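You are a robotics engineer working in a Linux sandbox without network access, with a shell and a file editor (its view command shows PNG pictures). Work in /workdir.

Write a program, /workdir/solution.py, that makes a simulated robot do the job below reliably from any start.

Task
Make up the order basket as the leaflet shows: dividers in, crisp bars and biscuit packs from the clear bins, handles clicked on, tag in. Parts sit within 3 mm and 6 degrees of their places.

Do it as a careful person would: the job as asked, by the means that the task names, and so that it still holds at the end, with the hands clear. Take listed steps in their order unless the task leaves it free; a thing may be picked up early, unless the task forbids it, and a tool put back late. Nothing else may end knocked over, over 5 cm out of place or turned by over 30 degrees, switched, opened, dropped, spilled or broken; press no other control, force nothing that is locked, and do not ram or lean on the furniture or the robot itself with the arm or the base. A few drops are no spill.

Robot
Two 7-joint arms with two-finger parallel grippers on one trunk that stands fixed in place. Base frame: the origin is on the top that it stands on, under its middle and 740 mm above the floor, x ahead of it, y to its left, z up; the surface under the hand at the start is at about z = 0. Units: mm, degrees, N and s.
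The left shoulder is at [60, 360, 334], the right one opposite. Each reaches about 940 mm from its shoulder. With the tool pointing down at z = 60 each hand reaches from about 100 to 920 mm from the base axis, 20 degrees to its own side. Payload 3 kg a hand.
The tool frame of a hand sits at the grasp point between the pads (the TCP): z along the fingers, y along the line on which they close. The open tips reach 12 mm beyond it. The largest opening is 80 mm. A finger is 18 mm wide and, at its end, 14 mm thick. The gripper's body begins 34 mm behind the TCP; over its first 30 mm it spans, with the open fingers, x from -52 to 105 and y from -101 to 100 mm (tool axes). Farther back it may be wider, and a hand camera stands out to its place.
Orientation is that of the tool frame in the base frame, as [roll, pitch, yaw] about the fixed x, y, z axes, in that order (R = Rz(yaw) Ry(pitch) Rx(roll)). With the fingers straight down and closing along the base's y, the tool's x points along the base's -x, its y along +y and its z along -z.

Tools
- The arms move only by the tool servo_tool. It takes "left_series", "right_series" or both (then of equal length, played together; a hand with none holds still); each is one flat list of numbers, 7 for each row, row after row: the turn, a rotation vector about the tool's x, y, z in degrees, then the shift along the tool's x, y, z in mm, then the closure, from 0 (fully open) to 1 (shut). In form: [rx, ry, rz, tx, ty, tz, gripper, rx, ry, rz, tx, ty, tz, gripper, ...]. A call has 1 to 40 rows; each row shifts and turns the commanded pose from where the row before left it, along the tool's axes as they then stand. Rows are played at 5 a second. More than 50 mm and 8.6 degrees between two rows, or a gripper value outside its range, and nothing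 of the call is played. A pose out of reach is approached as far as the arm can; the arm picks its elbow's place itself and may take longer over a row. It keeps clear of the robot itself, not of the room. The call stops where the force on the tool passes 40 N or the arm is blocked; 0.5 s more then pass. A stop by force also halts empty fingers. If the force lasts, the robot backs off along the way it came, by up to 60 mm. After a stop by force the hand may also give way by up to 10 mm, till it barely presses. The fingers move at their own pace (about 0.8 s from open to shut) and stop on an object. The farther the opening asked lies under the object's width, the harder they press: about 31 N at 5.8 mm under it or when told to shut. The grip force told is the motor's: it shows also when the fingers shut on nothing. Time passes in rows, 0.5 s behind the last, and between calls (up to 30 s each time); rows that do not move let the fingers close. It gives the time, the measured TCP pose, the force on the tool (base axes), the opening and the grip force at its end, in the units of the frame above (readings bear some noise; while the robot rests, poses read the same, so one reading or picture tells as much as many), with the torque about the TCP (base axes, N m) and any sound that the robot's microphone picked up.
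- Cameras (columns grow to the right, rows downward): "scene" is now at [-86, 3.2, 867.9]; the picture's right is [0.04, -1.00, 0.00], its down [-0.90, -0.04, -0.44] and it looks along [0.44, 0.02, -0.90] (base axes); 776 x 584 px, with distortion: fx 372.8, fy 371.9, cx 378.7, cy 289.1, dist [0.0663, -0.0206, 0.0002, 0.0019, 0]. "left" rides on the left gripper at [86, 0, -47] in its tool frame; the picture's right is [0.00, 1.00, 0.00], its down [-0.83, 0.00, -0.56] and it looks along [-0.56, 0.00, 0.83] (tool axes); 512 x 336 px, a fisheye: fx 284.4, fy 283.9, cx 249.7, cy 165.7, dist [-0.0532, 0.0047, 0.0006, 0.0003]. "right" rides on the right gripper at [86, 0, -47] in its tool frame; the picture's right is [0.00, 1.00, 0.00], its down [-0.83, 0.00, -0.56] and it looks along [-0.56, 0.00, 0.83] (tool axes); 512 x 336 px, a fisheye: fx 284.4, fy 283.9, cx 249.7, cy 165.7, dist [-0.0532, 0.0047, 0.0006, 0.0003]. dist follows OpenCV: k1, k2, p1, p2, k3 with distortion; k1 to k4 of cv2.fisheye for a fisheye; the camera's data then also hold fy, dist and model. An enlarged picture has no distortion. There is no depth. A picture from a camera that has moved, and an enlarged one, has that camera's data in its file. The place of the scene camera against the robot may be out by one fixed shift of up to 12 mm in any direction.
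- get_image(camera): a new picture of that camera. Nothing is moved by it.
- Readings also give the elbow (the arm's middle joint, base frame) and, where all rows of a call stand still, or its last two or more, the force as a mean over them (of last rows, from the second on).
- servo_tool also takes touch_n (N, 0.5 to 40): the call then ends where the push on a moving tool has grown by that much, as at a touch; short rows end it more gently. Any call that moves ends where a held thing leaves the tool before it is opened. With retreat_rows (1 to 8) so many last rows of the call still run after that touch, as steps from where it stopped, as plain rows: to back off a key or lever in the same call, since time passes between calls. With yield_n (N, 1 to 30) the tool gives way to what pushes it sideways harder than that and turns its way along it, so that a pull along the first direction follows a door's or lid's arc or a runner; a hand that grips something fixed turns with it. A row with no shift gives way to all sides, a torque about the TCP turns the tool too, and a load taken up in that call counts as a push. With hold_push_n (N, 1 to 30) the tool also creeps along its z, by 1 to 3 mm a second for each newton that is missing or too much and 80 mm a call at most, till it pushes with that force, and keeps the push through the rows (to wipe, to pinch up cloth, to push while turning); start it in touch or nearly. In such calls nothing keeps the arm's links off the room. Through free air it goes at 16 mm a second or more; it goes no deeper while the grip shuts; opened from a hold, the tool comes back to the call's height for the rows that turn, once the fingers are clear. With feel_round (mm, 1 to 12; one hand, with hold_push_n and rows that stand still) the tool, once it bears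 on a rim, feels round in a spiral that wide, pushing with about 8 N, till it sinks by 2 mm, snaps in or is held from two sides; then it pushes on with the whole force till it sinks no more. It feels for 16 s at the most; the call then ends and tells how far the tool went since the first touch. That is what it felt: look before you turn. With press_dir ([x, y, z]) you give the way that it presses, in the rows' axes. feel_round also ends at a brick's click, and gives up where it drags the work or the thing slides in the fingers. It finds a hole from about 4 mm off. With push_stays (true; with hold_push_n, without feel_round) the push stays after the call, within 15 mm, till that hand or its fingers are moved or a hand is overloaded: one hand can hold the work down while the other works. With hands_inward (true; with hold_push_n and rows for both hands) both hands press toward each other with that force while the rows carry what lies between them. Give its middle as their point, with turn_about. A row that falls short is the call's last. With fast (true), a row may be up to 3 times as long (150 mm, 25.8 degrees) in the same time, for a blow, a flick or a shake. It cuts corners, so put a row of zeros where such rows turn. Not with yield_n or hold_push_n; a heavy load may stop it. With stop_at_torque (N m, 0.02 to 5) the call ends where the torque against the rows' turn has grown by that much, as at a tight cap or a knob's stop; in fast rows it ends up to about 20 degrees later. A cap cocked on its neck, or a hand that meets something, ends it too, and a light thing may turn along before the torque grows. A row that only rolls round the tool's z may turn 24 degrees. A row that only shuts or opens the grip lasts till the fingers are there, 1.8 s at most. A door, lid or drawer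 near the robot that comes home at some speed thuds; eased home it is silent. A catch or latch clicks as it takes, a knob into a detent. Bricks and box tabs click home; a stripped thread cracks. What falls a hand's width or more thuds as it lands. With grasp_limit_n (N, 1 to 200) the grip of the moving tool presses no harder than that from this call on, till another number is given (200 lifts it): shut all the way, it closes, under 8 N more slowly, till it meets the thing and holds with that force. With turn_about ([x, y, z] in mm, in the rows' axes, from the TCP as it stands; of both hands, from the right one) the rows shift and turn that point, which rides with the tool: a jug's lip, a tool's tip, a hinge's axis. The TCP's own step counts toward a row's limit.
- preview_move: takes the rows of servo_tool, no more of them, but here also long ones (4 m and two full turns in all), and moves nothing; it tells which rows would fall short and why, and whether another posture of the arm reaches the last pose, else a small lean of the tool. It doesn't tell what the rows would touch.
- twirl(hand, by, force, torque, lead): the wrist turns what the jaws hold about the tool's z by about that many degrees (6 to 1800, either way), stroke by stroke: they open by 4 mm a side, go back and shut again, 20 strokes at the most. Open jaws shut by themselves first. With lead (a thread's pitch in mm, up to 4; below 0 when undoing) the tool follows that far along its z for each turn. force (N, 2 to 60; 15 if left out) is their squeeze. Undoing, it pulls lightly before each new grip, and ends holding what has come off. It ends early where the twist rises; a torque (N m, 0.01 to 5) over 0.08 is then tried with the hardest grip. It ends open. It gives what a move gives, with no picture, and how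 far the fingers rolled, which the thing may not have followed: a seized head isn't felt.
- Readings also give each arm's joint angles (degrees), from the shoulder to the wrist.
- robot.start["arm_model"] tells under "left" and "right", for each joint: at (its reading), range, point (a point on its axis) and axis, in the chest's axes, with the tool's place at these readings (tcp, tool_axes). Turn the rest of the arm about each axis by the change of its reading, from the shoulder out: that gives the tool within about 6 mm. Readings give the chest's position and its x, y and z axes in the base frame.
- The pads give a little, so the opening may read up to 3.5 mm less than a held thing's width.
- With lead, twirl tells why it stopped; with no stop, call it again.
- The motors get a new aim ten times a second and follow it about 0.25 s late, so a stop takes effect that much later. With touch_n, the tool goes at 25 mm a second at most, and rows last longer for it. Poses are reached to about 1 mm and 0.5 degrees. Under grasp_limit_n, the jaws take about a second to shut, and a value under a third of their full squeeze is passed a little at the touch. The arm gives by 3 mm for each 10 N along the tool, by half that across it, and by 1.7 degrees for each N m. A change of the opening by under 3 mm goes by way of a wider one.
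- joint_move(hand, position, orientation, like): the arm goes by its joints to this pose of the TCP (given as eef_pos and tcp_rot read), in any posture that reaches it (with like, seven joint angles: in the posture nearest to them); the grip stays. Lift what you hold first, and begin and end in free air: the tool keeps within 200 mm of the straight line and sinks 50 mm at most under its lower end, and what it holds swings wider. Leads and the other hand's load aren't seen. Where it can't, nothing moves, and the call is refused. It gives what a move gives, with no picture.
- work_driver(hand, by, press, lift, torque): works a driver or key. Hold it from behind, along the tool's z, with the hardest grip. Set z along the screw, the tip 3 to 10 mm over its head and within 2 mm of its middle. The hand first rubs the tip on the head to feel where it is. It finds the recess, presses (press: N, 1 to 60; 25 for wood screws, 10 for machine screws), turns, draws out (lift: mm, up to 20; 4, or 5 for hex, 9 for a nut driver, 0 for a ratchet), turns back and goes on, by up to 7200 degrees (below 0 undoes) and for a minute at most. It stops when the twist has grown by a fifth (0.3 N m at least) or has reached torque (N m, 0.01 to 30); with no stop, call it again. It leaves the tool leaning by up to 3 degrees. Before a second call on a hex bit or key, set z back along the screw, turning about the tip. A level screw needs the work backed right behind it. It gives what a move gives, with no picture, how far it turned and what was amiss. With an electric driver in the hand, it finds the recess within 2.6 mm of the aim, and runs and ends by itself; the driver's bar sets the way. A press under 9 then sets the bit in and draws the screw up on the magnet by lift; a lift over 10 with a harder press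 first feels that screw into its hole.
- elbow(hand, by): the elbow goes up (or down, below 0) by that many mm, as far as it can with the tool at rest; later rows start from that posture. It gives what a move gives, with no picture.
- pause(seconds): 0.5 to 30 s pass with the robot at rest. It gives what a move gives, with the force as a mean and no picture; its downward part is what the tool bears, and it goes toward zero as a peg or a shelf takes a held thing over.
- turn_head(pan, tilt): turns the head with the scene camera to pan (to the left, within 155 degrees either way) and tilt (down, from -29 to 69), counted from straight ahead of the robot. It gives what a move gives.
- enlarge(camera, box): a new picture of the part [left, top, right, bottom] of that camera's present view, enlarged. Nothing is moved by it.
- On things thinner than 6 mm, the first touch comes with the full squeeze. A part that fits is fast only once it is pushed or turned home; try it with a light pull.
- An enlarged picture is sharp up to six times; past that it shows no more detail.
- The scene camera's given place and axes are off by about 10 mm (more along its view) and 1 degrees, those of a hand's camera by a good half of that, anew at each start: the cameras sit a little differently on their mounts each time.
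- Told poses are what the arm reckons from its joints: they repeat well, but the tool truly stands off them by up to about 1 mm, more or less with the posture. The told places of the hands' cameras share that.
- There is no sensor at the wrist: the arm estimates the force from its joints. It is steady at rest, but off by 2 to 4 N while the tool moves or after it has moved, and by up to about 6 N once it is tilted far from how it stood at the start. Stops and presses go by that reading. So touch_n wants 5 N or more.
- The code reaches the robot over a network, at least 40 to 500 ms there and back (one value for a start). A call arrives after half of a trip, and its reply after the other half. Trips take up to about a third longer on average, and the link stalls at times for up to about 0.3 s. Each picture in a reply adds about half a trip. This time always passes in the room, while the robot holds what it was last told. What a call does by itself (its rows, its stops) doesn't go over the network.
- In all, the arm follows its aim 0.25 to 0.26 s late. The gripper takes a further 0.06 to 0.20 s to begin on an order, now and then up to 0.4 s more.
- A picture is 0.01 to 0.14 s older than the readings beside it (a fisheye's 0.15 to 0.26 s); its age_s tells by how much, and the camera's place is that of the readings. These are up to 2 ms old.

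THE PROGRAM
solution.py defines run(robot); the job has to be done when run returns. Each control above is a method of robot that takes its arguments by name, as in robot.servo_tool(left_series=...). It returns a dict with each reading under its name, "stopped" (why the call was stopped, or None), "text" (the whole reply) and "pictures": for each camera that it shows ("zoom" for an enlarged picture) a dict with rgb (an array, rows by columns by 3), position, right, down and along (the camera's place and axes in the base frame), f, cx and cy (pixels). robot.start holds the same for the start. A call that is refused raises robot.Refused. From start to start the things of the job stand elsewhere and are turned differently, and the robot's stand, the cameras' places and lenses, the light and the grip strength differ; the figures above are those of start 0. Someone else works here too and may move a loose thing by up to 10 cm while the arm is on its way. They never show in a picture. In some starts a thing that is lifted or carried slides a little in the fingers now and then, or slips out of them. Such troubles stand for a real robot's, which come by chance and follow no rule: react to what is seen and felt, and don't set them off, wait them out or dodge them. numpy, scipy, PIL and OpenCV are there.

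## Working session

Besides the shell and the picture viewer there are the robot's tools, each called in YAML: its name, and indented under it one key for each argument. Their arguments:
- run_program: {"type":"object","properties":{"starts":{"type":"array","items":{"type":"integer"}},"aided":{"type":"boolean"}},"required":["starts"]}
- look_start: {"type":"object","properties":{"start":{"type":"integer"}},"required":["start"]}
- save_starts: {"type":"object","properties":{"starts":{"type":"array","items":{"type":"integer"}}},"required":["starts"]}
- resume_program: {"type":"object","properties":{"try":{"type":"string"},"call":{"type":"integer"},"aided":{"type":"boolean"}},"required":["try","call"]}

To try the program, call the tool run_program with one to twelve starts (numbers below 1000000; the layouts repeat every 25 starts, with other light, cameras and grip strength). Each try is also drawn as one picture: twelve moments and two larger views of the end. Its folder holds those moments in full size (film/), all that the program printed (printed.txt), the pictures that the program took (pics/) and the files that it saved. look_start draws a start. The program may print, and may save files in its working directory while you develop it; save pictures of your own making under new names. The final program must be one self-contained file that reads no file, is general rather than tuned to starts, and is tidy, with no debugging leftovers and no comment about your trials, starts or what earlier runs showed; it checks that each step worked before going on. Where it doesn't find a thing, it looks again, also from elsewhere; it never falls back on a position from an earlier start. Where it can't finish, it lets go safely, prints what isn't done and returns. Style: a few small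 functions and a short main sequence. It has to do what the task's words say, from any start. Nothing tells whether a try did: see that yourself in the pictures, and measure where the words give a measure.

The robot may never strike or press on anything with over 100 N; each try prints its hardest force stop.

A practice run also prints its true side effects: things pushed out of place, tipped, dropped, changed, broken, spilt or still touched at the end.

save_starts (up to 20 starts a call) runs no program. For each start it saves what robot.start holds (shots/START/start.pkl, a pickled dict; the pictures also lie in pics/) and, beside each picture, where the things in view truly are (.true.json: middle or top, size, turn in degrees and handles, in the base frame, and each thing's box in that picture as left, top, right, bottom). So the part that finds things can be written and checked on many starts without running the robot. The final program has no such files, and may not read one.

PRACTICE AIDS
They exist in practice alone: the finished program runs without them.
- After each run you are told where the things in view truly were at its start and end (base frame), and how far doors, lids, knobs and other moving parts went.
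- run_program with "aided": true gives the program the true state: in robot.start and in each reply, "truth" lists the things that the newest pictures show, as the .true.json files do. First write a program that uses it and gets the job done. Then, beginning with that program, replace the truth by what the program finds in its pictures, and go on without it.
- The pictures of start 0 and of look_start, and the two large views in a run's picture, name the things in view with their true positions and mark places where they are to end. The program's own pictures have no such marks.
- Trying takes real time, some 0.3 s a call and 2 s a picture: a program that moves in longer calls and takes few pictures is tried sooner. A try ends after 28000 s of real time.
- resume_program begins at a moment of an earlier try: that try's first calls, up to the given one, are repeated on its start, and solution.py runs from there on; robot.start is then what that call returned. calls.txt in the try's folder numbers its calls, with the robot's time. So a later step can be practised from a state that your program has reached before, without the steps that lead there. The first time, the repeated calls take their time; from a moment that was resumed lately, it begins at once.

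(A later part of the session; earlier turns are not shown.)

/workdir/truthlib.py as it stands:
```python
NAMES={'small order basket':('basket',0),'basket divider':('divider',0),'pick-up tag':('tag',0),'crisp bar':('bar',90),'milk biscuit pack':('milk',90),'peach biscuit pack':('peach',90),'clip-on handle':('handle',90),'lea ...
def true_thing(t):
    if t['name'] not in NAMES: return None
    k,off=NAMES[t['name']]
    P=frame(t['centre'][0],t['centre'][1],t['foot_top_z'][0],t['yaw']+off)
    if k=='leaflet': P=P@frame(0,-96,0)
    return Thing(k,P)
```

```bash
cd /workdir && ls && wc -l src/*.py devsrc/*.py truthlib.py && cat mk.sh && cat src/0_head.py src/1_things.py
```

```text
an.py
build.py
col.pkl
dev.py
devsrc
e1.py
e2.py
e3.py
e4.py
e5.py
fit0.npy
fit1.py
fit2.pkl
fit2.py
gaps.py
logs.py
m.py
mk.sh
o.txt
o1.txt
o2.txt
ov.py
pics
plan_test.py
runs
shots
solution.py
src
start0
t1.py
t10.py
t2.py
t3.py
t4.py
t5.py
t6.py
t7.py
t8.py
t9.py
truthlib.py
v
vlib.py
   74 src/0_head.py
   78 src/1_things.py
  312 src/2_see.py
  159 src/3_arm.py
  102 src/4_move.py
  135 src/5_plan.py
  325 src/6_job.py
  125 devsrc/aided1.py
  150 devsrc/exp2.py
  128 devsrc/exp3.py
    6 devsrc/exp4.py
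   31 devsrc/spy.py
   51 devsrc/trace.py
    7 truthlib.py
 1683 total
cd /workdir; python3 build.py src/[0-9]_*.py truthlib.py devsrc/trace.py devsrc/spy.py && python3 -m pyflakes solution.py 2>/dev/null; python3 -c "exec(open('/workdir/solution.py').read())"
"""Makes up the pick-up order basket: dividers, crisp bars, biscuit packs, handles, tag.

Lengths are in mm and angles in degrees; poses are 4 x 4 matrices. A thing's own frame lies under
its middle, with x along its length and z up.
"""
from dataclasses import dataclass
from functools import lru_cache
from itertools import product

import cv2
import numpy as np
from numpy.linalg import inv, norm
from scipy.ndimage import maximum_filter
from scipy.spatial import ConvexHull
from scipy.spatial.transform import Rotation


class Trouble(Exception):
    """A step did not work out."""


# ---------------------------------------------------------------------------------- geometry

def frame(x=0.0, y=0.0, z=0.0, yaw=0.0, pitch=0.0, roll=0.0):
    angles = np.radians([yaw, pitch, roll])
    (cy, cp, cr), (sy, sp, sr) = np.cos(angles).tolist(), np.sin(angles).tolist()
    return np.array([[cy * cp, cy * sp * sr - sy * cr, cy * sp * cr + sy * sr, x],
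                     [sy * cp, sy * sp * sr + cy * cr, sy * sp * cr - cy * sr, y],
                     [-sp, cp * sr, cp * cr, z],
                     [0, 0, 0, 1]])


def carry(pose, points):
    """The points of a frame, as seen from outside it. Both may be stacks."""
    return points @ np.swapaxes(pose[..., :3, :3], -1, -2) + pose[..., None, :3, 3]


def raised(pose, by):
    return frame(z=by) @ pose


def heading(pose):
    return np.degrees(np.arctan2(pose[1, 0], pose[0, 0]))


def gap(a, b):
    return norm(a[:3, 3] - b[:3, 3])


def turn_between(a, b):
    return Rotation.from_matrix(a[:3, :3].T @ b[:3, :3]).as_rotvec(degrees=True)


def block(pose, half, rounding=0.0):
    """An obstacle: a box about the pose's origin, grown by the rounding."""
    return np.r_[inv(pose)[:3].ravel(), half, rounding]


def floor_at(z):
    return block(frame(z=z - 500), (3000, 3000, 500))


def clearance(centres, radii, blocks):
    """The least distance, up to 50, between balls (..., n, 3) and blocks; below 0 they overlap."""
    def distances(points, blocks):
        into = blocks[:, :12].reshape(-1, 3, 4)
        out = np.abs(into[..., :3] @ points.T + into[..., 3:]) - blocks[:, 12:15, None]
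        return norm(np.maximum(out, 0), axis=1) + np.minimum(out.max(1), 0) - blocks[:, 15:]

    blocks, middles = np.array(blocks), centres.mean(-2, keepdims=True)
    span = (norm(centres - middles, axis=-1) + radii).max()
    near = blocks[distances(middles.reshape(-1, 3), blocks).min(1) < span + 50]
    least = distances(centres.reshape(-1, 3), near).min(0, initial=500).reshape(centres.shape[:-1])
    return np.minimum((least - radii).min(-1), 50)


# ------------------------------------------------------------------------ the things of the job

@dataclass
class Kind:
    count: int
    solids: list                # boxes in its own frame: (middle, half size)
    rests_at: float = 0.0       # height of its foot on the table, in a bin or in its holder
    width: float = 0.0          # between the pads
    grip_z: float = 0.0         # height of the grasp point
    offsets: tuple = ((0, 0),)  # grasp points along its length, each with its cost
    stands: bool = False        # it stands in a holder and is put into a slot


def slab(length, width, bottom, top, x=0.0, y=0.0):
    return (x, y, (bottom + top) / 2), (length / 2, width / 2, (top - bottom) / 2)


FLOOR, RIM, SOCKET_TOP = 4.0, 66.0, 78.0
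SOCKETS = list(product((-56, 56), (-81, 81)))
PACKS = ("milk", "peach")
PACK = [slab(56, 47, 0, 30), slab(73, 47, 14, 16)]
KINDS = {
    "basket": Kind(1, [slab(372, 16, 0, RIM, y=y) for y in (-80, 80)]
                   + [slab(15, 176, 0, RIM, x=x) for x in (-178.5, 178.5)]
                   + [slab(15.2, 15.2, RIM, SOCKET_TOP, x, y) for x, y in SOCKETS]
                   + [slab(73, 11.2, RIM, SOCKET_TOP, y=81)]),
    "leaflet": Kind(1, [slab(420, 60, 0, 297, y=30)]),
    "divider": Kind(2, [slab(142, 4, 0, 56), slab(40, 4, 56, 76)], 8, 4, 62, ((0, 0), (8, 1), (-8, 1)), True),
    "bar": Kind(4, [slab(104, 30, 0, 28), slab(125, 32, 13, 15)], 2, 30, 26,
                ((0, 0), (15, 0.4), (-15, 0.4), (33, 0.9), (-33, 0.9))),
    "milk": Kind(2, PACK, 2, 47, 27),
    "peach": Kind(2, PACK, 2, 47, 27),
    "handle": Kind(2, [slab(172, 10, 80, 90)] + [slab(10, 10, 0, 80, x) for x in (-81, 81)],
                   8, 10, 87, ((16, 0), (0, 2)), True),
    "tag": Kind(1, [slab(66, 4, 0, 52)], 8, 4, 47, ((6, 0), (0, 0.5), (12, 0.5)), True),
}

# The leaflet's steps: each part's place in the basket, whose y points to the tag's pocket.
ORDER = ([("divider", frame(x, 0, FLOOR, 90)) for x in (-79, 79)]
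         + [("bar", frame(x, 0, FLOOR, 90)) for x in (-56.25, 56.25, -18.75, 18.75)]
         + [("milk", frame(-126, y, FLOOR)) for y in (34, -34)]
         + [("peach", frame(126, y, FLOOR)) for y in (34, -34)]
         + [("handle", frame(x, 0, RIM, 90)) for x in (-56, 56)]
         + [("tag", frame(0, 81, RIM))])

LEAFLET_LEAN = 27.0


@lru_cache(None)
def kind_balls(kind):
    """A thing as balls (x, y, z, radius) in its own frame."""
    found = []
    for middle, half in KINDS[kind].solids:
        radius = min(half)
        axes = [np.linspace(radius - h, h - radius, int(h / 8) + 2) for h in half]
        found += [(*np.add(middle, point), radius) for point in set(product(*axes))]
    return np.array(found)


@dataclass(eq=False)
class Thing:
    kind: str
    pose: np.ndarray
    votes: float = 0.0          # how sure the pictures are of it

    def blocks(self):
        pose = self.pose @ frame(roll=-LEAFLET_LEAN) if self.kind == "leaflet" else self.pose
        return [block(pose @ frame(*middle), half) for middle, half in KINDS[self.kind].solids] + self.holder()

    def holder(self):
        in_holder = KINDS[self.kind].stands and abs(self.pose[2, 3] - KINDS[self.kind].rests_at) < 2.5
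        return [block(self.pose @ frame(z=2), (KINDS[self.kind].solids[0][1][0] + 12, 22, 10))] if in_holder else []

    def overlaps(self, blocks):
        cores = carry(self.pose, kind_balls(self.kind)[:, :3])
        return clearance(cores[cores[:, 2] > 10], 8 if self.holder() else 0, blocks) < 0
```

```bash
cd /workdir && cat src/2_see.py
```

```text
# ------------------------------------------------------------------------------------- seeing

# Colours are (red over green, blue over green, lightness), in logarithms against the gripper's white.
# A paint has a cue, which is about 1 higher on it than around it, and its least and greatest colour.
PAINTS = {name: np.array(rows, np.float32) for name, rows in {
    "white": [(-4, 7, 7), (-0.08, -0.08, -0.4), (0.08, 0.12, 9)],
    "dark": [(0, 0, -7), (-9, -9, -9), (9, 9, 9)],
    "slate": [(-5, 5, -3), (-0.13, -0.02, -1.1), (0.04, 0.15, -0.1)],
    "yellow": [(-2, -4, 0), (-0.02, -1.2, -0.6), (0.16, -0.3, 9)],
    "red": [(3, 1, 0), (0.5, -0.25, -9), (9, 0.1, 9)],
    "orange": [(3, -3, 0), (0.15, -1.2, -9), (0.5, -0.25, 9)],
    "teal": [(-4, 2, -1), (-9, -0.25, -9), (0.02, 0.1, 0.05)],
    "pink": [(4, 5, 0), (0.15, 0.06, -9), (0.6, 0.4, 9)],
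    "bluish": [(-9, 10, 1), (-0.14, 0.01, -0.6), (0.03, 0.18, 9)],
    "cream": [(0, -9, 3), (-0.08, -0.13, -0.5), (0.15, 0.1, 9)],
}.items()}
CELL = 4


def level(length, width, z, x=0.0, y=0.0):
    """The corners of a level rectangle."""
    return np.array(list(product((x - length / 2, x + length / 2), (y - width / 2, y + width / 2), (z - 0.1, z))))


def plate(length, bottom, top):
    return np.vstack([level(length, 4, bottom), level(length, 4, top)])


def pillow(length, top_length, width, height, bevel):
    """A sealed wrapper: a body that runs out into flat ends."""
    return np.vstack([level(length, width, height / 2), level(top_length, width - 2 * bevel, height),
                      level(top_length, width, height - bevel), level(top_length, width, bevel)])


def bow():
    """The handle: a round tube on two square feet."""
    rings = [(side * (63 + (18 + 5 * np.cos(a)) * np.cos(t)), 5 * np.sin(a), 67 + (18 + 5 * np.cos(a)) * np.sin(t))
             for side, t, a in product((-1, 1), np.linspace(0, np.pi / 2, 7), np.linspace(-np.pi / 2, np.pi / 2, 5))]
    return np.vstack([rings, level(170, 8, 0.1), level(172, 4, 12), level(162, 10, 12)])


def figure(x, up, length, width, slant):
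    """A drawing on the leaflet."""
    return carry(frame(roll=90 - LEAFLET_LEAN) @ frame(x, up, yaw=slant), level(length, width, 0))


# What each kind looks like: convex bodies and their paints.
LABEL = [(level(27.5, 41, 30), "cream"), (level(11, 34, 30, x=4.3), "dark")]
LOOKS = {
    "basket": [(level(372, 176, RIM), "white"), (level(342, 144, RIM), "dark"),
               (level(73.2, 11.2, SOCKET_TOP, y=81), "white"), (level(66.6, 4.6, 76, y=81), "dark")]
    + [(level(8.6, 8.6, 75.5, *at), "dark") for at in SOCKETS],
    "leaflet": [(figure(0, 148.5, 420, 297, 0), "white"), (figure(152, 62, 91, 43, 0), "dark"),
                (figure(48, 68, 78, 39, -16), "dark"), (figure(50, 195, 57, 40, -13), "orange")]
    + [(figure(x, up, 78, 38, -15), "dark") for x, up in ((-151, 188), (-50, 188), (150, 188), (-152, 44))],
    "handle": [(bow(), "red")],
    "bar": [(pillow(123, 80, 30, 28, 4), "orange"), (level(59, 21, 27.5), "teal")],
    "peach": [(pillow(70, 29, 46, 30, 2), "pink")] + LABEL,
    "milk": [(pillow(70, 29, 46, 30, 2), "bluish")] + LABEL,
    "tag": [(plate(66, 0, 52), "yellow")],
    "divider": [(plate(142, 0, 56), "slate"), (plate(40, 56, 76), "slate")],
}


@lru_cache(None)
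def edges(kind):
    """Points along the bodies' edges, as (n, 7, 3): place, step to the next, both faces' normals, paint."""
    found = []
    for corners, paint in LOOKS[kind]:
        hull = ConvexHull(corners)
        for face, corner in product(range(len(hull.simplices)), range(3)):
            other = hull.neighbors[face, corner]
            normals = hull.equations[[face, other], :3]
            a, b = corners[np.delete(hull.simplices[face], corner)]
            if face < other and normals[0] @ normals[1] < 0.9999 and norm(b - a) > 0.5:
                count = int(np.clip(norm(b - a) / 4, 2, 40))
                found += [(a + (b - a) * (i + 0.5) / count, (b - a) / count, *normals, *PAINTS[paint])
                          for i in range(count)]
    x, y, z = np.array(found)[:, 0].T
    covered = {"handle": (abs(x) < 76) & (z < 20), "divider": (abs(x) < 19.9) & (abs(z - 56) < 0.2),
               "basket": (z < 70) & ((abs(abs(x) - 56) < 14) | (abs(x) < 56) & (y > 0))}
    return np.array(found)[~covered.get(kind, z < -1)]


def contour(kind, eye):
    """The edge points on the outline as seen from the eye: places, steps, outward directions, paints."""
    places, steps, first, second = edges(kind).swapaxes(0, 1)[:4]
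    sight = places - eye
    outward = np.cross(sight, steps)
    outward *= (np.sign((outward * (first + second)).sum(1)) / (norm(outward, axis=1) + 1e-9))[:, None]
    on = (first * sight).sum(1) * (second * sight).sum(1) < 0
    return places[on], steps[on], outward[on], edges(kind)[on, 4:]


def likeness(colours, paints):
    """1 for colours within the paints' range, falling to 0 outside it."""
    beyond = np.maximum(paints[..., 1, :] - colours, colours - paints[..., 2, :]) * np.float32([12, 12, 5])
    return np.clip(1 - np.maximum(np.maximum(beyond[..., 0], beyond[..., 1]), beyond[..., 2]), 0, 1)


def hidden(eye, points, blocks):
    """Which points lie behind a block."""
    blocks = np.array(blocks)
    into, half = blocks[:, :12].reshape(-1, 3, 4), blocks[:, 12:15, None] + blocks[:, 15:, None]
    origin = (into @ [*eye, 1])[..., None]
    sight = into[..., :3] @ (points - eye).T + 1e-9
    a, b = (-half - origin) / sight, (half - origin) / sight
    enters, leaves = np.minimum(a, b).max(1), np.maximum(a, b).min(1)
    return ((enters < leaves) & (enters > 0) & (enters < 1 - 6 / norm(points - eye, axis=1))).any(0)


class View:
    """A hand camera's picture, with the camera's pose and the blocks of the hand before it."""

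    def __init__(self, picture, fix, hand):
        self.lens, self.hand, self.told = picture, hand, frame(*picture["position"])
        self.told[:3, :3] = Rotation.from_matrix(np.c_[picture["right"], picture["down"], picture["along"]]).as_matrix()
        self.correct(fix)
        rgb = cv2.GaussianBlur(picture["rgb"].astype(np.float32), (0, 0), 0.7)
        gripper = rgb[-len(rgb) // 5:].reshape(-1, 3)
        white = np.median(gripper[gripper.min(1) >= np.percentile(gripper.min(1), 70)], axis=0)
        self.image = np.log(rgb / (white + 1) + 0.2) @ np.float32([[1, 0, 1 / 3], [-1, -1, 1 / 3], [0, 1, 1 / 3]])

    def correct(self, fix):
        """Sets the camera's pose: the told one, moved by the fix."""
        self.pose = self.told @ fix
        self.corner, self.plans = np.array([-200, self.pose[1, 3] - 640]), {}

    def pixels(self, pose, points):
        """Where the points of a frame at this pose in the camera's frame show in the picture."""
        x, y, z = carry(pose, points).T
        lens, out = self.lens, np.hypot(x, y) + 1e-9
        angle = np.minimum(np.arctan2(out, z), 1.5)
        scale = angle * np.polyval([*lens["dist"][::-1], 1], angle ** 2) / out
        return np.c_[lens["cx"] + lens["f"] * x * scale, lens["cy"] + lens["fy"] * y * scale]

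    def colours(self, pixels):
        return cv2.remap(self.image, pixels.astype(np.float32), None, cv2.INTER_LINEAR, borderValue=(np.nan,) * 3)

    def plan(self, z):
        """The picture laid on the level plane at this height, in cells along x and y from the corner."""
        if z not in self.plans:
            knots = self.corner + (np.indices((68, 80)).reshape(2, -1).T * 4 + 1.5) * CELL
            pixels = self.pixels(inv(self.pose) @ frame(z=z), np.pad(knots, ((0, 0), (0, 1))))
            self.plans[z] = self.colours(cv2.resize(pixels.reshape(68, 80, 2), None, fx=4, fy=4))
        return self.plans[z]


@dataclass
class Sighting:
    pose: np.ndarray
    shown: float        # the share of the outline that is in view
    support: float      # the share of that on which the picture has a fitting edge
    matches: tuple


def match(view, kind, pose, reach, blocks):
    """Looks for the picture's edges within reach (mm) of the outline of a thing at this pose."""
    seen = inv(view.pose) @ pose
    places, steps, outward, paints = contour(kind, inv(seen)[:3, 3])
    at = view.pixels(seen, places)
    along, out = view.pixels(seen, places + steps) - at, view.pixels(seen, places + outward) - at
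    weights = np.minimum(norm(along, axis=1) / 3, 1)
    along /= norm(along, axis=1, keepdims=True) + 1e-9
    normals = along[:, ::-1] * [1, -1]
    normals *= np.sign((normals * out).sum(1, keepdims=True))
    reaches = np.clip(reach * norm(out, axis=1, keepdims=True), 1.3, 30)
    span = int(reaches.max() + 1)
    lines = at[:, None] + np.arange(-span - 2, span + 3)[:, None] * normals[:, None]
    colours = sum(view.colours(lines + shift * along[:, None]) for shift in (-1, 0, 1)) / 3
    contrast = ((colours[:, :-2] - colours[:, 2:]) * paints[:, :1]).sum(2)
    before, here, after = contrast[:, :-2], contrast[:, 1:-1], contrast[:, 2:]
    peaks = (here >= before) & (here > after) & (here > 0.12)
    offsets = np.arange(-span, span + 1) + (after - before) / np.where(peaks, 4 * here - 2 * (before + after), np.inf)
    strength = np.tanh(here * 2) * likeness(colours[:, :-4], paints[:, None])
    merit = np.where(peaks & (np.abs(offsets) < reaches), strength * np.exp(-0.5 * (offsets / reaches) ** 2), 0)
    shown = np.isfinite(here[:, span]) & ~hidden(view.pose[:3, 3], carry(pose, places), blocks + view.hand)
    found = np.flatnonzero(shown & (merit.max(1) > 0))
    best = found, merit.argmax(1)[found]
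    matches = (places[found], normals[found], at[found] + offsets[best][:, None] * normals[found],
               weights[found] * strength[best])
    support = (weights[found] * np.minimum(strength[best] * 2, 1)).sum() / (weights[shown].sum() + 1)
    return Sighting(pose, weights[shown].sum() / weights.sum(), support, matches)


def misses(view, seen, matches):
    places, normals, pixels, _ = matches
    return ((view.pixels(seen, places) - pixels) * normals).sum(1)


def adjust(misses_at, weights, change, doubt, scale):
    """The change that best removes the misses, but for those far over the scale; doubt is how large it may be."""
    stiffness = np.diag(1 / np.square(doubt))
    for _ in range(3):
        now = misses_at(change)
        slopes = np.array([misses_at(change + step) - now for step in np.eye(len(change)) / 100]) * 100
        pulls = slopes * weights / (1 + (now / scale) ** 2)
        change = change - np.linalg.solve(pulls @ slopes.T + stiffness, pulls @ now + stiffness @ change)
    return change


def align(view, kind, pose, doubt, blocks, reaches=(7, 4, 2.5, 1.5)):
    """Fits a thing's outline to the picture. doubt is for x, y, z, yaw, pitch and roll in its own frame."""
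    change, seen = np.zeros(6), inv(view.pose) @ pose
    for reach in reaches:
        matches = match(view, kind, pose @ frame(*change), reach, blocks).matches
        change = adjust(lambda c: misses(view, seen @ frame(*c), matches), matches[3], change, doubt,
                        0.4 + reach / 4)
    return match(view, kind, pose @ frame(*change), 1.5, blocks)


@lru_cache(None)
def pattern(kind):
    """Pairs of points just inside and just outside a thing's outline, with their paints."""
    lean = LEAFLET_LEAN if kind == "leaflet" else 0 if KINDS[kind].stands else 90
    places, steps, outward, paints = contour(kind, (frame(roll=-lean) @ [300, -1e6, 400, 1])[:3])
    marks = np.cumsum(norm(steps, axis=1) * (places[:, 2] > 14))
    pick = np.searchsorted(marks, np.linspace(1, marks[-1] - 1, int(np.clip(marks[-1] / 14, 20, 70))))
    margin = (8 if kind in ("basket", "leaflet") else 4.5) * outward[pick]
    return places[pick] - margin, places[pick] + margin, paints[pick]


def suspects(view, kind):
    """The poses on the table at which the picture is most like a thing of this kind."""
    (inner, outer, paints), z = pattern(kind), KINDS[kind].rests_at
    step = min(np.degrees(1.4 * norm(outer[0] - inner[0]) / 2 / norm(inner[:, :2], axis=1).max()), 12)
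    yaws = np.arange(*{"leaflet": (-120, -60), "milk": (-180, 180)}.get(kind, (-180, 0)), step)
    border, maps = 72, {}

    def shifted(point, paint):
        key = round((point[2] + z) / 6) * 6, paint.tobytes()
        if key not in maps:
            layers = np.float32([view.plan(key[0]) @ paint[0], likeness(view.plan(key[0]), paint)])
            maps[key] = np.pad(layers, ((0, 0), (border, border), (border, border)), constant_values=np.nan)
        row, column = np.round(point[:2] / CELL).astype(int) + border
        return maps[key][:, row:row - 2 * border, column:column - 2 * border]

    scores = np.zeros((len(yaws), *view.plan(0).shape[:2]), np.float32)
    for score, yaw in zip(scores, yaws):
        for a, b, paint in zip(carry(frame(yaw=yaw), inner), carry(frame(yaw=yaw), outer), paints):
            (cue, like), around = shifted(a, paint), shifted(b, paint)[0]
            score += cv2.patchNaNs(np.clip(cue - around, -1, 1) * like, 0)
    best = scores.max(0) / len(paints)
    tops = np.argwhere((best == maximum_filter(best, 7)) & (best > 0.2))
    tops = sorted(tops, key=lambda top: -best[tuple(top)])[:KINDS[kind].count + 3]
    return [frame(*view.corner + top * CELL, z, yaws[scores[:, top[0], top[1]].argmax()]) for top in tops]


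RESTING = (10, 10, 1.5, 5, 0.3, 0.3)
ROUGHLY = (10, 10, 10, 5, 1, 1)


def sight(view, thing, blocks, doubt=RESTING, **options):
    """Aligns a thing with the picture; a pack's print may lie either way round."""
    sightings = []
    for flip in (0, 180) if thing.kind in PACKS else (0,):
        sightings.append(align(view, thing.kind, thing.pose @ frame(yaw=flip), doubt, blocks + thing.holder(), **options))
        sightings[-1].pose = sightings[-1].pose @ frame(yaw=flip)
    return max(sightings, key=lambda seen: seen.support)


def upright(pose, z):
    return frame(*pose[:2, 3], z, heading(pose))


def weigh(views, thing, blocks):
    """The thing as the views have it, with their votes for or against it."""
    votes, best = 0.0, (0, thing.pose)
    for view in views:
        if match(view, thing.kind, thing.pose, 1, blocks + thing.holder()).shown > 0.3:
            seen = sight(view, thing, blocks)
            weight = seen.shown ** 2 * min(1, 450 / gap(view.pose, thing.pose)) ** 2
            support = seen.support if gap(seen.pose, thing.pose) < 15 else 0
            votes += weight * (max(support, 0.35) - 0.55)
            best = max(best, (weight * (support - 0.55), seen.pose), key=lambda entry: entry[0])
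    return Thing(thing.kind, upright(best[1], KINDS[thing.kind].rests_at), votes)


def find(views, kind, blocks, doubt=RESTING):
    """The things of a kind that the views show, the surest first; none of them lies in a block."""
    sightings = [sight(view, Thing(kind, pose @ frame(yaw=flip)), blocks, doubt, reaches=(10, 6, 3.5, 2))
                 for view in views for pose in suspects(view, kind) for flip in (0, 180)[:1 + (kind == "basket")]]
    poses = []
    for seen in sorted(sightings, key=lambda seen: -seen.support * seen.shown ** 0.5):
        known = any(gap(seen.pose, pose) < 10 and norm(turn_between(seen.pose, pose)) < 10 for pose in poses)
        if seen.support > 0.55 and seen.shown > 0.35 and not known:
            poses.append(seen.pose)
    found = []
    for thing in sorted((weigh(views, Thing(kind, pose), blocks) for pose in poses), key=lambda thing: -thing.votes):
        if thing.votes > 0.04 and not thing.overlaps(blocks + [b for other in found for b in other.blocks()]):
            found.append(thing)
    return found


def calibrate(views, basket):
    """How a camera truly sits against its told place, from its views of the basket; None if they do not tell."""
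    sightings = [align(view, "basket", basket, ROUGHLY, [], (20, 14, 9, 6, 4, 2.5, 1.5)) for view in views]
    good = [(view, seen.matches) for view, seen in zip(views, sightings) if seen.support > 0.62 and seen.shown > 0.5]
    if len(good) < 3:
        return None

    def misses_at(change):
        fix, placed = frame(*change[:6]), basket @ frame(*change[6:8], 0, change[8])
        return np.concatenate([misses(view, inv(view.told @ fix) @ placed, matches) for view, matches in good])

    change = np.zeros(9)
    for scale in (30, 3, 0.7):
        change = adjust(misses_at, np.concatenate([matches[3] for _, matches in good]), change,
                        (8, 8, 8, 1, 1, 1, 30, 30, 10), scale)
    return frame(*change[:6]) if np.median(np.abs(misses_at(change))) < 0.6 else None
```

```bash
cd /workdir && cat src/3_arm.py src/4_move.py
```

```text
# --------------------------------------------------------------------------------------- arms

DOWN = frame(roll=180)
FULL_OPENING = 80.0
CAMERA = frame(86, 0, -47, pitch=-34) @ frame(yaw=90)      # in the tool's frame; z along the view
MAST = [block(frame(z=55), (0, 0, 55), 58), block(frame(-55, 0, 480, pitch=-7), (0, 0, 420), 40)]
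COLUMNS = {side: [block(frame(60, y, 167), (0, 0, 167), 68), block(frame(60, y, 334), (0, 0, 0), 112),
                  block(frame(15, y, 10), (85, 60, 10), 35)] for side, y in (("left", 360), ("right", -360))}
FIXED = MAST + [floor_at(0)] + COLUMNS["left"] + COLUMNS["right"]
TRAVEL_HEIGHT = 200.0


def balls(radius, xs, ys, zs):
    return [(*centre, radius) for centre in product(xs, ys, zs)]


PALM = np.array(balls(10, (-8, 8), np.linspace(-91, 91, 24), (-44,))
                + balls(21, (0,), np.linspace(-81, 81, 10), (-64, -92))
                + balls(32, (0,), (-50, 0, 50), (-92,)) + balls(20, (0,), (-80, 72), (-130,))
                + balls(6, (-46, -36), (-11, 0, 11), (-49, -63, -77))
                + balls(19, (91,), (0,), (-65,)) + balls(10, (45,), (0,), (-84,))
                + balls(10, (62,), (0,), (-77,)) + balls(48, (0,), (0,), (-135, -165)))


@lru_cache(None)
def hand_balls(opening):
    """The hand as balls (x, y, z, radius) in the tool's frame."""
    fingers = [(x, side * (opening / 2 + out), z, radius) for side in (-1, 1) for x in (-5, 5)
               for out, z, radius in ((4, 8, 4), (10.5, 8, 4), (11, 0, 6), (14, -9, 6),
                                      (17, -18, 7), (19, -28, 7))]
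    return np.vstack([PALM, fingers])


def load_balls(kind, in_hand):
    """A held part as balls in the tool's frame."""
    found = kind_balls(kind)
    return np.c_[carry(in_hand, found[:, :3]), found[:, 3]]


def hand_clearance(poses, shape, blocks):
    return clearance(carry(np.asarray(poses), shape[:, :3]), shape[:, 3], blocks)


class Linkage:
    """An arm's kinematics, and the search for postures and for ways between them."""

    LINK_RADII = np.array([70, 75, 85, 70, 65, 65, 72, 60, 58])

    def __init__(self, start, side):
        model = start["arm_model"][side]
        self.zero = np.array(model["at"])
        self.low, self.high = np.array(model["range"]).T
        self.points = np.array(model["point"]) + start["chest position"]
        self.axes = np.array(model["axis"]) / norm(model["axis"], axis=1)[:, None]
        self.twists = np.zeros((7, 1, 4, 4))
        self.twists[:, 0, :3, :3] = np.cross(np.eye(3), self.axes[:, None])
        self.twists[:, 0, :3, 3] = np.cross(self.points, self.axes)
        self.tool = told_pose(start, side)
        self.column = COLUMNS[side]
        parked_upper_arm = block(frame(60, -self.points[0, 1], 520), (0, 0, 190), 115)
        self.others = MAST + [floor_at(0), parked_upper_arm] + COLUMNS["left" if side == "right" else "right"]
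        self.easy = np.array([0, 0, 0, 120, 0, 50, -20.0])
        spread = np.random.default_rng(0).uniform(-1, 1, (30, 7))
        self.seeds = self.easy + spread * [110, 40, 110, 45, 160, 60, 150]

    def chain(self, q):
        """For postures (n, 7): a point on each joint's axis, the axes and the tool's pose."""
        angles = np.radians(q - self.zero).T[..., None, None]
        moved = np.eye(4) + np.sin(angles) * self.twists + (1 - np.cos(angles)) * (self.twists @ self.twists)
        for joint in range(1, 7):
            moved[joint] = moved[joint - 1] @ moved[joint]
        points = np.einsum("jnab,jb->nja", moved[..., :3, :3], self.points) + moved[..., :3, 3].swapaxes(0, 1)
        return points, np.einsum("jnab,jb->nja", moved[..., :3, :3], self.axes), moved[6] @ self.tool

    def links(self, q):
        """Balls along the arm from the shoulder to the wrist, and the tool's pose."""
        points, _, tool = self.chain(q)
        shoulder, elbow, wrist = points[:, 1], points[:, 3], points[:, 4]
        flange = tool[:, :3, 3] - 207 * tool[:, :3, 2]
        along = [shoulder + t * (points[:, 2] - shoulder) for t in (0.45, 0.8)]
        along += [elbow + t * (wrist - elbow) for t in (0, 0.28, 0.55, 0.8, 1)]
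        return np.stack(along + [flange, flange - 45 * tool[:, :3, 2]], 1), tool

    def room_left(self, q, shape, blocks):
        """How far the arm with this hand keeps from the blocks and from its own column."""
        centres, tool = self.links(q)
        return np.minimum.reduce([
            clearance(centres, self.LINK_RADII, blocks + self.others),
            clearance(centres[:, 5:], self.LINK_RADII[5:], self.column) + 15,
            hand_clearance(tool, shape, blocks + self.others + self.column)])

    def solve(self, q, pose, steps, ease):
        """Postures near q that reach the pose, eased away from the joints' limits, and their miss."""
        for step in range(steps):
            points, axes, tool = self.chain(q)
            miss = np.c_[(pose[:3, 3] - tool[:, :3, 3]) / 250,
                         Rotation.from_matrix(pose[:3, :3] @ tool[:, :3, :3].swapaxes(1, 2)).as_rotvec()]
            jac = np.concatenate([np.cross(axes, tool[:, None, :3, 3] - points) / 250, axes], 2)
            weight = np.clip(np.minimum(q - self.low, self.high - q) / 10, 0.1, 1)[:, :, None]
            back = weight * jac @ inv(jac.swapaxes(1, 2) @ (weight * jac) + 3e-4 * np.eye(6))
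            wish = (np.exp((self.low - q) / 10) - np.exp((q - self.high) / 10)
                    + (self.easy - q) * [6, 0, 6, 0, 6, 0, 1] / 1e4) * ease * (step < steps - 4)
            miss_left = miss - np.einsum("nji,nj->ni", jac, wish)
            change = np.degrees(wish + np.einsum("nji,ni->nj", back, miss_left))
            change /= np.maximum(1, np.abs(change).max(1) / 25)[:, None]
            q = np.clip(q + change, self.low, self.high)
        return q, norm(miss, axis=1) * 250

    def posture(self, poses, blocks, now):
        """The best posture at the last of a row of poses that the arm can follow, with its cost."""
        flanges = np.array([pose[:3, 3] - 207 * pose[:3, 2] for pose in poses])
        if norm(flanges - self.points[0], axis=1).max() > 795:
            return None
        q, cost = np.vstack([now, self.seeds]), 0.0
        for index, pose in enumerate(poses):
            before = q
            q, miss = self.solve(q, pose, 9 if index else 32, 0.15 if index else 0.5)
            margin = np.minimum(q - self.low, self.high - q).min(1)
            cost = np.maximum(cost, np.maximum(0, 12 - margin) / 4 + np.maximum(0, 50 - q[:, 3]) / 15)
            good = (miss < 1.5) & (margin > 2.5) & (q[:, 5] < 125) & (q[:, 3] > 32)
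            good &= (np.abs(q - before).max(1) < 40) | (index == 0)
            if good.any():
                good &= self.room_left(q, PALM[-2:], blocks) > 8
            q, cost = q[good], cost[good]
            if not len(q):
                return None
        cost += np.abs(q - self.easy) @ [0.5, 0, 2, 0, 4, 0, 0.5] / 400
        best = np.argmin(cost + np.abs(q - now).max(1) / 200)
        return q[best], cost[best]

    def route(self, start, goal, shape, blocks):
        """Postures that lead from start to goal in clear straight moves of the joints."""
        def room(*stops):
            line = [np.linspace(a, b, 4 + int(np.abs(b - a).max() / 5)) for a, b in zip(stops, stops[1:])]
            return self.room_left(np.vstack(line), shape, blocks).min()

        def lifted(q, by):
            return self.solve(q[None], raised(self.chain(q[None])[2][0], by), 15, 0.2)[0][0]

        at_start, at_goal = self.room_left(np.array([start, goal]), shape, blocks)
        need = max(min(30, at_start - 4, at_goal - 4), min(at_start - 1, 0))
        ways = [[]] + [[lifted((start + goal) / 2, by)] for by in (80, 160, 260)]
        ways += [[lifted(start, by), lifted(goal, by)] for by in (80, 180)]
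        rng = np.random.default_rng(0)
        for spread in np.linspace(5, 40, 120):
            shift = rng.normal(0, spread, 7) - [0, spread / 2, 0, spread, 0, 0, 0]
            ways.append([np.clip(start + t * (goal - start) + shift, self.low + 6, self.high - 6)
                         for t in (0.2, 0.8)])
        for way in ways:
            if room(start, *way, goal) > need:
                return way + [goal]
        raise Trouble("no clear way for the arm")


def told_pose(reading, side):
    roll, pitch, yaw = reading[side + "_tcp_rot"]
    return frame(*reading[side + "_eef_pos"], yaw, pitch, roll)


LOOKOUTS = [np.array([swing, 0, 0, 100, 0, 112, 0.0]) for swing in (60, 15, -35, -90)]
PARKED = LOOKOUTS[-1]


class Arm:
    """One arm: its latest readings, what it holds and its moves."""

    def __init__(self, robot, side):
        self.robot, self.side = robot, side
        self.linkage = Linkage(robot.start, side)
        self.aim = told_pose(robot.start, side)
        self.asked_opening = FULL_OPENING
        self.held, self.in_hand, self.hold = None, None, None
        self.camera_fix = np.eye(4)
        self.note(robot.start)

    def note(self, reply):
        """Takes over the readings of a reply, and tells whether the move went to its end."""
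        self.pose = told_pose(reply, self.side)
        self.joints = np.array(reply[self.side + "_joint angles"])
        self.opening = reply[self.side + "_opening"]
        self.force = np.array(reply[self.side + "_wrist_force"])
        self.reply = reply
        arrived = not reply["stopped"] and gap(self.pose, self.aim) < 5
        if not arrived:
            self.aim = self.pose
        return arrived

    def play(self, rows, **options):
        closure = 1 - self.asked_opening / FULL_OPENING
        series = [float(value) for row in rows for value in (*row, closure)]
        return self.note(self.robot.servo_tool(**{self.side + "_series": series}, **options))

    def move(self, *poses, speed=150, **options):
        """Goes in straight lines through the poses; False if it was stopped on the way."""
        rows = []
        for pose in poses:
            turn, shift = turn_between(self.aim, pose), pose[:3, 3] - self.aim[:3, 3]
            count = int(max(norm(shift) / speed * 5, norm(turn) / 6)) + 1
            for index in range(count):
                axes = self.aim[:3, :3] @ Rotation.from_rotvec(turn * index / count, degrees=True).as_matrix()
                rows.append([*turn / count, *shift @ axes / count])
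            self.aim = pose
        return self.play(rows, **options)

    def go(self, *poses, **options):
        if not self.move(*poses, **options):
            raise Trouble("the arm was stopped: %s" % (self.reply["stopped"] or "out of reach"))

    def grip(self, opening, **options):
        self.asked_opening = min(opening, FULL_OPENING)
        self.play([np.zeros(6)], **options)

    def shape(self):
        hand = hand_balls(self.opening)
        return np.vstack([hand, load_balls(self.held.kind, self.in_hand)]) if self.held else hand

    def blocks(self):
        centres, tool = self.linkage.links(self.joints[None])
        hand = block(tool[0] @ frame(25, 0, -80), (80, 100, 95), 25)
        return [hand] + [block(frame(*centre), (0, 0, 0), radius + 25)
                         for centre, radius in zip(centres[0], Linkage.LINK_RADII)]

    def travel(self, posture, blocks, pose=None):
        """Goes by the joints to a posture, well above the things on the table."""
        stops = [self.joints] + self.linkage.route(self.joints, posture, self.shape(), blocks + [floor_at(150)])
        steps = np.vstack([np.linspace(a, b, int(np.abs(b - a)[:6].max() / 65) + 2)[1:]
                           for a, b in zip(stops, stops[1:])])
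        poses = list(self.linkage.chain(steps)[2])
        poses[-1] = poses[-1] if pose is None else pose
        for step, self.aim in zip(steps, poses):
            angles = Rotation.from_matrix(self.aim[:3, :3]).as_euler("xyz", degrees=True)
            try:
                reply = self.robot.joint_move(hand=self.side, position=self.aim[:3, 3].tolist(),
                                              orientation=angles.tolist(), like=step.tolist())
            except self.robot.Refused as refusal:
                self.aim = self.pose
                raise Trouble("the move was refused: %s" % refusal)
            if not self.note(reply):
                raise Trouble("the arm was stopped: %s" % reply["stopped"])

    def park(self, blocks):
        if np.abs(self.joints - PARKED).max() > 15:
            self.travel(PARKED, blocks)

    def look(self):
        picture = self.robot.get_image(camera=self.side)["pictures"][self.side]
        hand = [block(self.pose @ frame(0, side * (self.opening / 2 + out), z), half, 1.5) for side in (-1, 1)
                for out, z, half in ((8, 0, (10, 7, 12)), (20, -22, (11, 14, 16)))]
        return View(picture, self.camera_fix, hand + [block(self.pose @ frame(z=-60), (21, 105, 26))])

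    def look_at(self, point, turn, distance, blocks):
        """A view of a point from above, or None; turn swings the hand round it, from the shoulder's side."""
        back = np.degrees(np.arctan2(*(self.linkage.points[0] - point)[1::-1]))
        for slant in (-14, -34, 0, -44):
            pose = frame(*point, back + turn) @ DOWN @ frame(pitch=slant) @ frame(z=-distance, yaw=90) @ inv(CAMERA)
            found = self.linkage.posture([pose], blocks, self.joints)
            if found and found[1] < 2 and self.linkage.room_left(found[0][None], self.shape(), blocks) > 20:
                self.travel(found[0], blocks, pose)
                return self.look()
```

```bash
cd /workdir && cat src/5_plan.py
```

```text
# ----------------------------------------------------------------------------------- planning

@dataclass(eq=False)
class Hold:
    """How a part sits in the fingers."""
    grip: np.ndarray            # the tool in the part's frame, before it is pitched
    pitch: float
    width: float
    cost: float

    def tool(self, skew=0.0, roll=0.0):
        return self.grip @ frame(yaw=skew, roll=roll) @ frame(pitch=self.pitch)


@dataclass(eq=False)
class Way:
    """A way of the hand down and up again: its poses from the lowest one to the hover."""
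    poses: list
    opening: float
    cost: float


@dataclass
class Plan:
    arm: Arm
    grasp: tuple                # the thing, its hold, and the flip, skew and roll of the hand at the pick
    way: Way
    cost: float


def holds(kind):
    spec = KINDS[kind]
    grips = [(frame(x, 0, spec.grip_z), spec.width, cost) for x, cost in spec.offsets]
    if kind in PACKS:
        grips.append((frame(0, 0, spec.grip_z - 3, yaw=90), 73, 6))
    return [Hold(grip @ DOWN, pitch, width, cost + abs(pitch) / 15 + (pitch < 0))
            for grip, width, cost in grips for pitch in (0, 15, 30, 45, -15, -30)]


def between(poses, count):
    """The first pose and as many more on each straight piece of a way that does not turn."""
    return [poses[0]] + [a + (b - a) * t / count for a, b in zip(poses, poses[1:]) for t in range(1, count + 1)]


def way_up(pose, opening, rise, hanging, blocks):
    """The way straight up by the rise, then back along the tool till what hangs below can travel."""
    clear = raised(pose, rise)
    poses = [pose, clear, clear @ frame(z=max(TRAVEL_HEIGHT + hanging - clear[2, 3], 20) / clear[2, 2])]
    shape = hand_balls(opening)
    if hand_clearance(pose, shape, blocks + FIXED) > 2:
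        room = hand_clearance(between(poses, 4), shape, blocks + FIXED).min()
        if room > 2:
            return Way(poses, opening, max(0, 7 - room) / 3)


def way_to_pick(thing, hold, flip, skew, roll, blocks):
    across = np.radians(abs(skew))
    opening = round(min(FULL_OPENING, hold.width / np.cos(across) + 18 * np.tan(across) + 12 + abs(roll) / 3))
    return way_up(thing.pose @ frame(yaw=flip) @ hold.tool(skew, roll), opening, 35, hold.grip[2, 3], blocks)


def way_to_put(kind, hold, place, blocks):
    """Plates and handles go all the way in; bars and packs as deep as there is room for the hand."""
    opening, seated, fall = min(FULL_OPENING, hold.width + 8), place @ hold.tool(), 0
    if not KINDS[kind].stands:
        room = hand_clearance([raised(seated, by) for by in range(80)], hand_balls(opening), blocks)
        fall = np.flatnonzero(room < 2.5).max(initial=-1) + 1
    way = way_up(raised(seated, fall), opening, max(15, SOCKET_TOP + 15 - place[2, 3] - fall),
                 hold.grip[2, 3], blocks)
    if way:
        way.cost = fall / 12 + way.cost * KINDS[kind].stands
    return way


def plan_carry(arms, things, place, obstacles):
    """The best arm, thing, hold and ways to bring one of these like things to the place, or None.

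    obstacles(thing) gives the blocks of everything else; arms maps each arm to the cost of using it.
    """
    kind, blocks = things[0].kind, {thing: obstacles(thing) for thing in things}
    postures, picks, best = {}, {}, None

    def strain(arm, way, thing):
        if (arm, way) not in postures:
            postures[arm, way] = arm.linkage.posture(between(way.poses, 2), blocks[thing], arm.joints)
        return postures[arm, way][1] if postures[arm, way] else np.inf

    options = []
    for hold, turn in product(holds(kind), (0, 180)):
        put = way_to_put(kind, hold, place @ frame(yaw=turn), blocks[things[0]])
        skews = (0, 15, -15, 30, -30) if not KINDS[kind].stands and hold.width < 70 else (0,)
        rolls = (0,) if KINDS[kind].stands else (0, 10, -10, 20, -20)
        flips = (turn,) if kind == "tag" else (0, 180)
        options += [(hold.cost + put.cost + abs(skew) / 10 + abs(roll) / 8, put, (thing, hold, flip, skew, roll))
                    for thing, flip, skew, roll in product(things, flips, skews, rolls) if put]
    for cost, put, grasp in sorted(options, key=lambda option: option[0]):
        thing, hold = grasp[:2]
        if best and (cost > best.cost - 0.8 or len(postures) > 300):
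            break
        if grasp not in picks:
            picks[grasp] = way_to_pick(*grasp, blocks[thing])
        for arm, total in arms.items() if picks[grasp] else ():
            total += cost + picks[grasp].cost
            for way in (put, picks[grasp]):
                total += strain(arm, way, thing) if total < (best.cost if best else np.inf) else 0
            if total < (best.cost if best else np.inf):
                best = Plan(arm, grasp, picks[grasp], total)
    return best


def best_way(arms, ways, blocks):
    """Of ways, each with a tag, the cheapest that an arm can follow: (arm, way, tag)."""
    best, least = None, np.inf
    for way, tag in sorted((entry for entry in ways if entry[0]), key=lambda entry: entry[0].cost):
        for arm, cost in arms.items():
            if cost + way.cost < least - 0.3:
                found = arm.linkage.posture(between(way.poses, 2), blocks, arm.joints)
                if found and cost + way.cost + found[1] < least:
                    best, least = (arm, way, tag), cost + way.cost + found[1]
    if not best:
        raise Trouble("the hand finds no way to the place")
    return best


def ways_to_draw(thing, place, blocks):
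    """Ways to set the shut fingertips on a part in the basket, each with the pose that draws it to its place."""
    top, reach = 2 * KINDS[thing.kind].solids[0][0][2], 36 if thing.kind == "bar" else 6
    for offset, yaw, pitch in product((0, reach, -reach), (0, 90, 180, 270), (0, 15, 30)):
        tool = frame(offset, 0, top + 9 * np.sin(np.radians(pitch)), yaw) @ DOWN @ frame(pitch=pitch) @ frame(z=-12)
        way = way_up(thing.pose @ tool, 0, 25, top, blocks)
        if way and hand_clearance(place @ tool, hand_balls(0), blocks) > 1:
            way.cost += pitch / 15 - gap(way.poses[0], place @ tool) / 3
            yield way, tool
```

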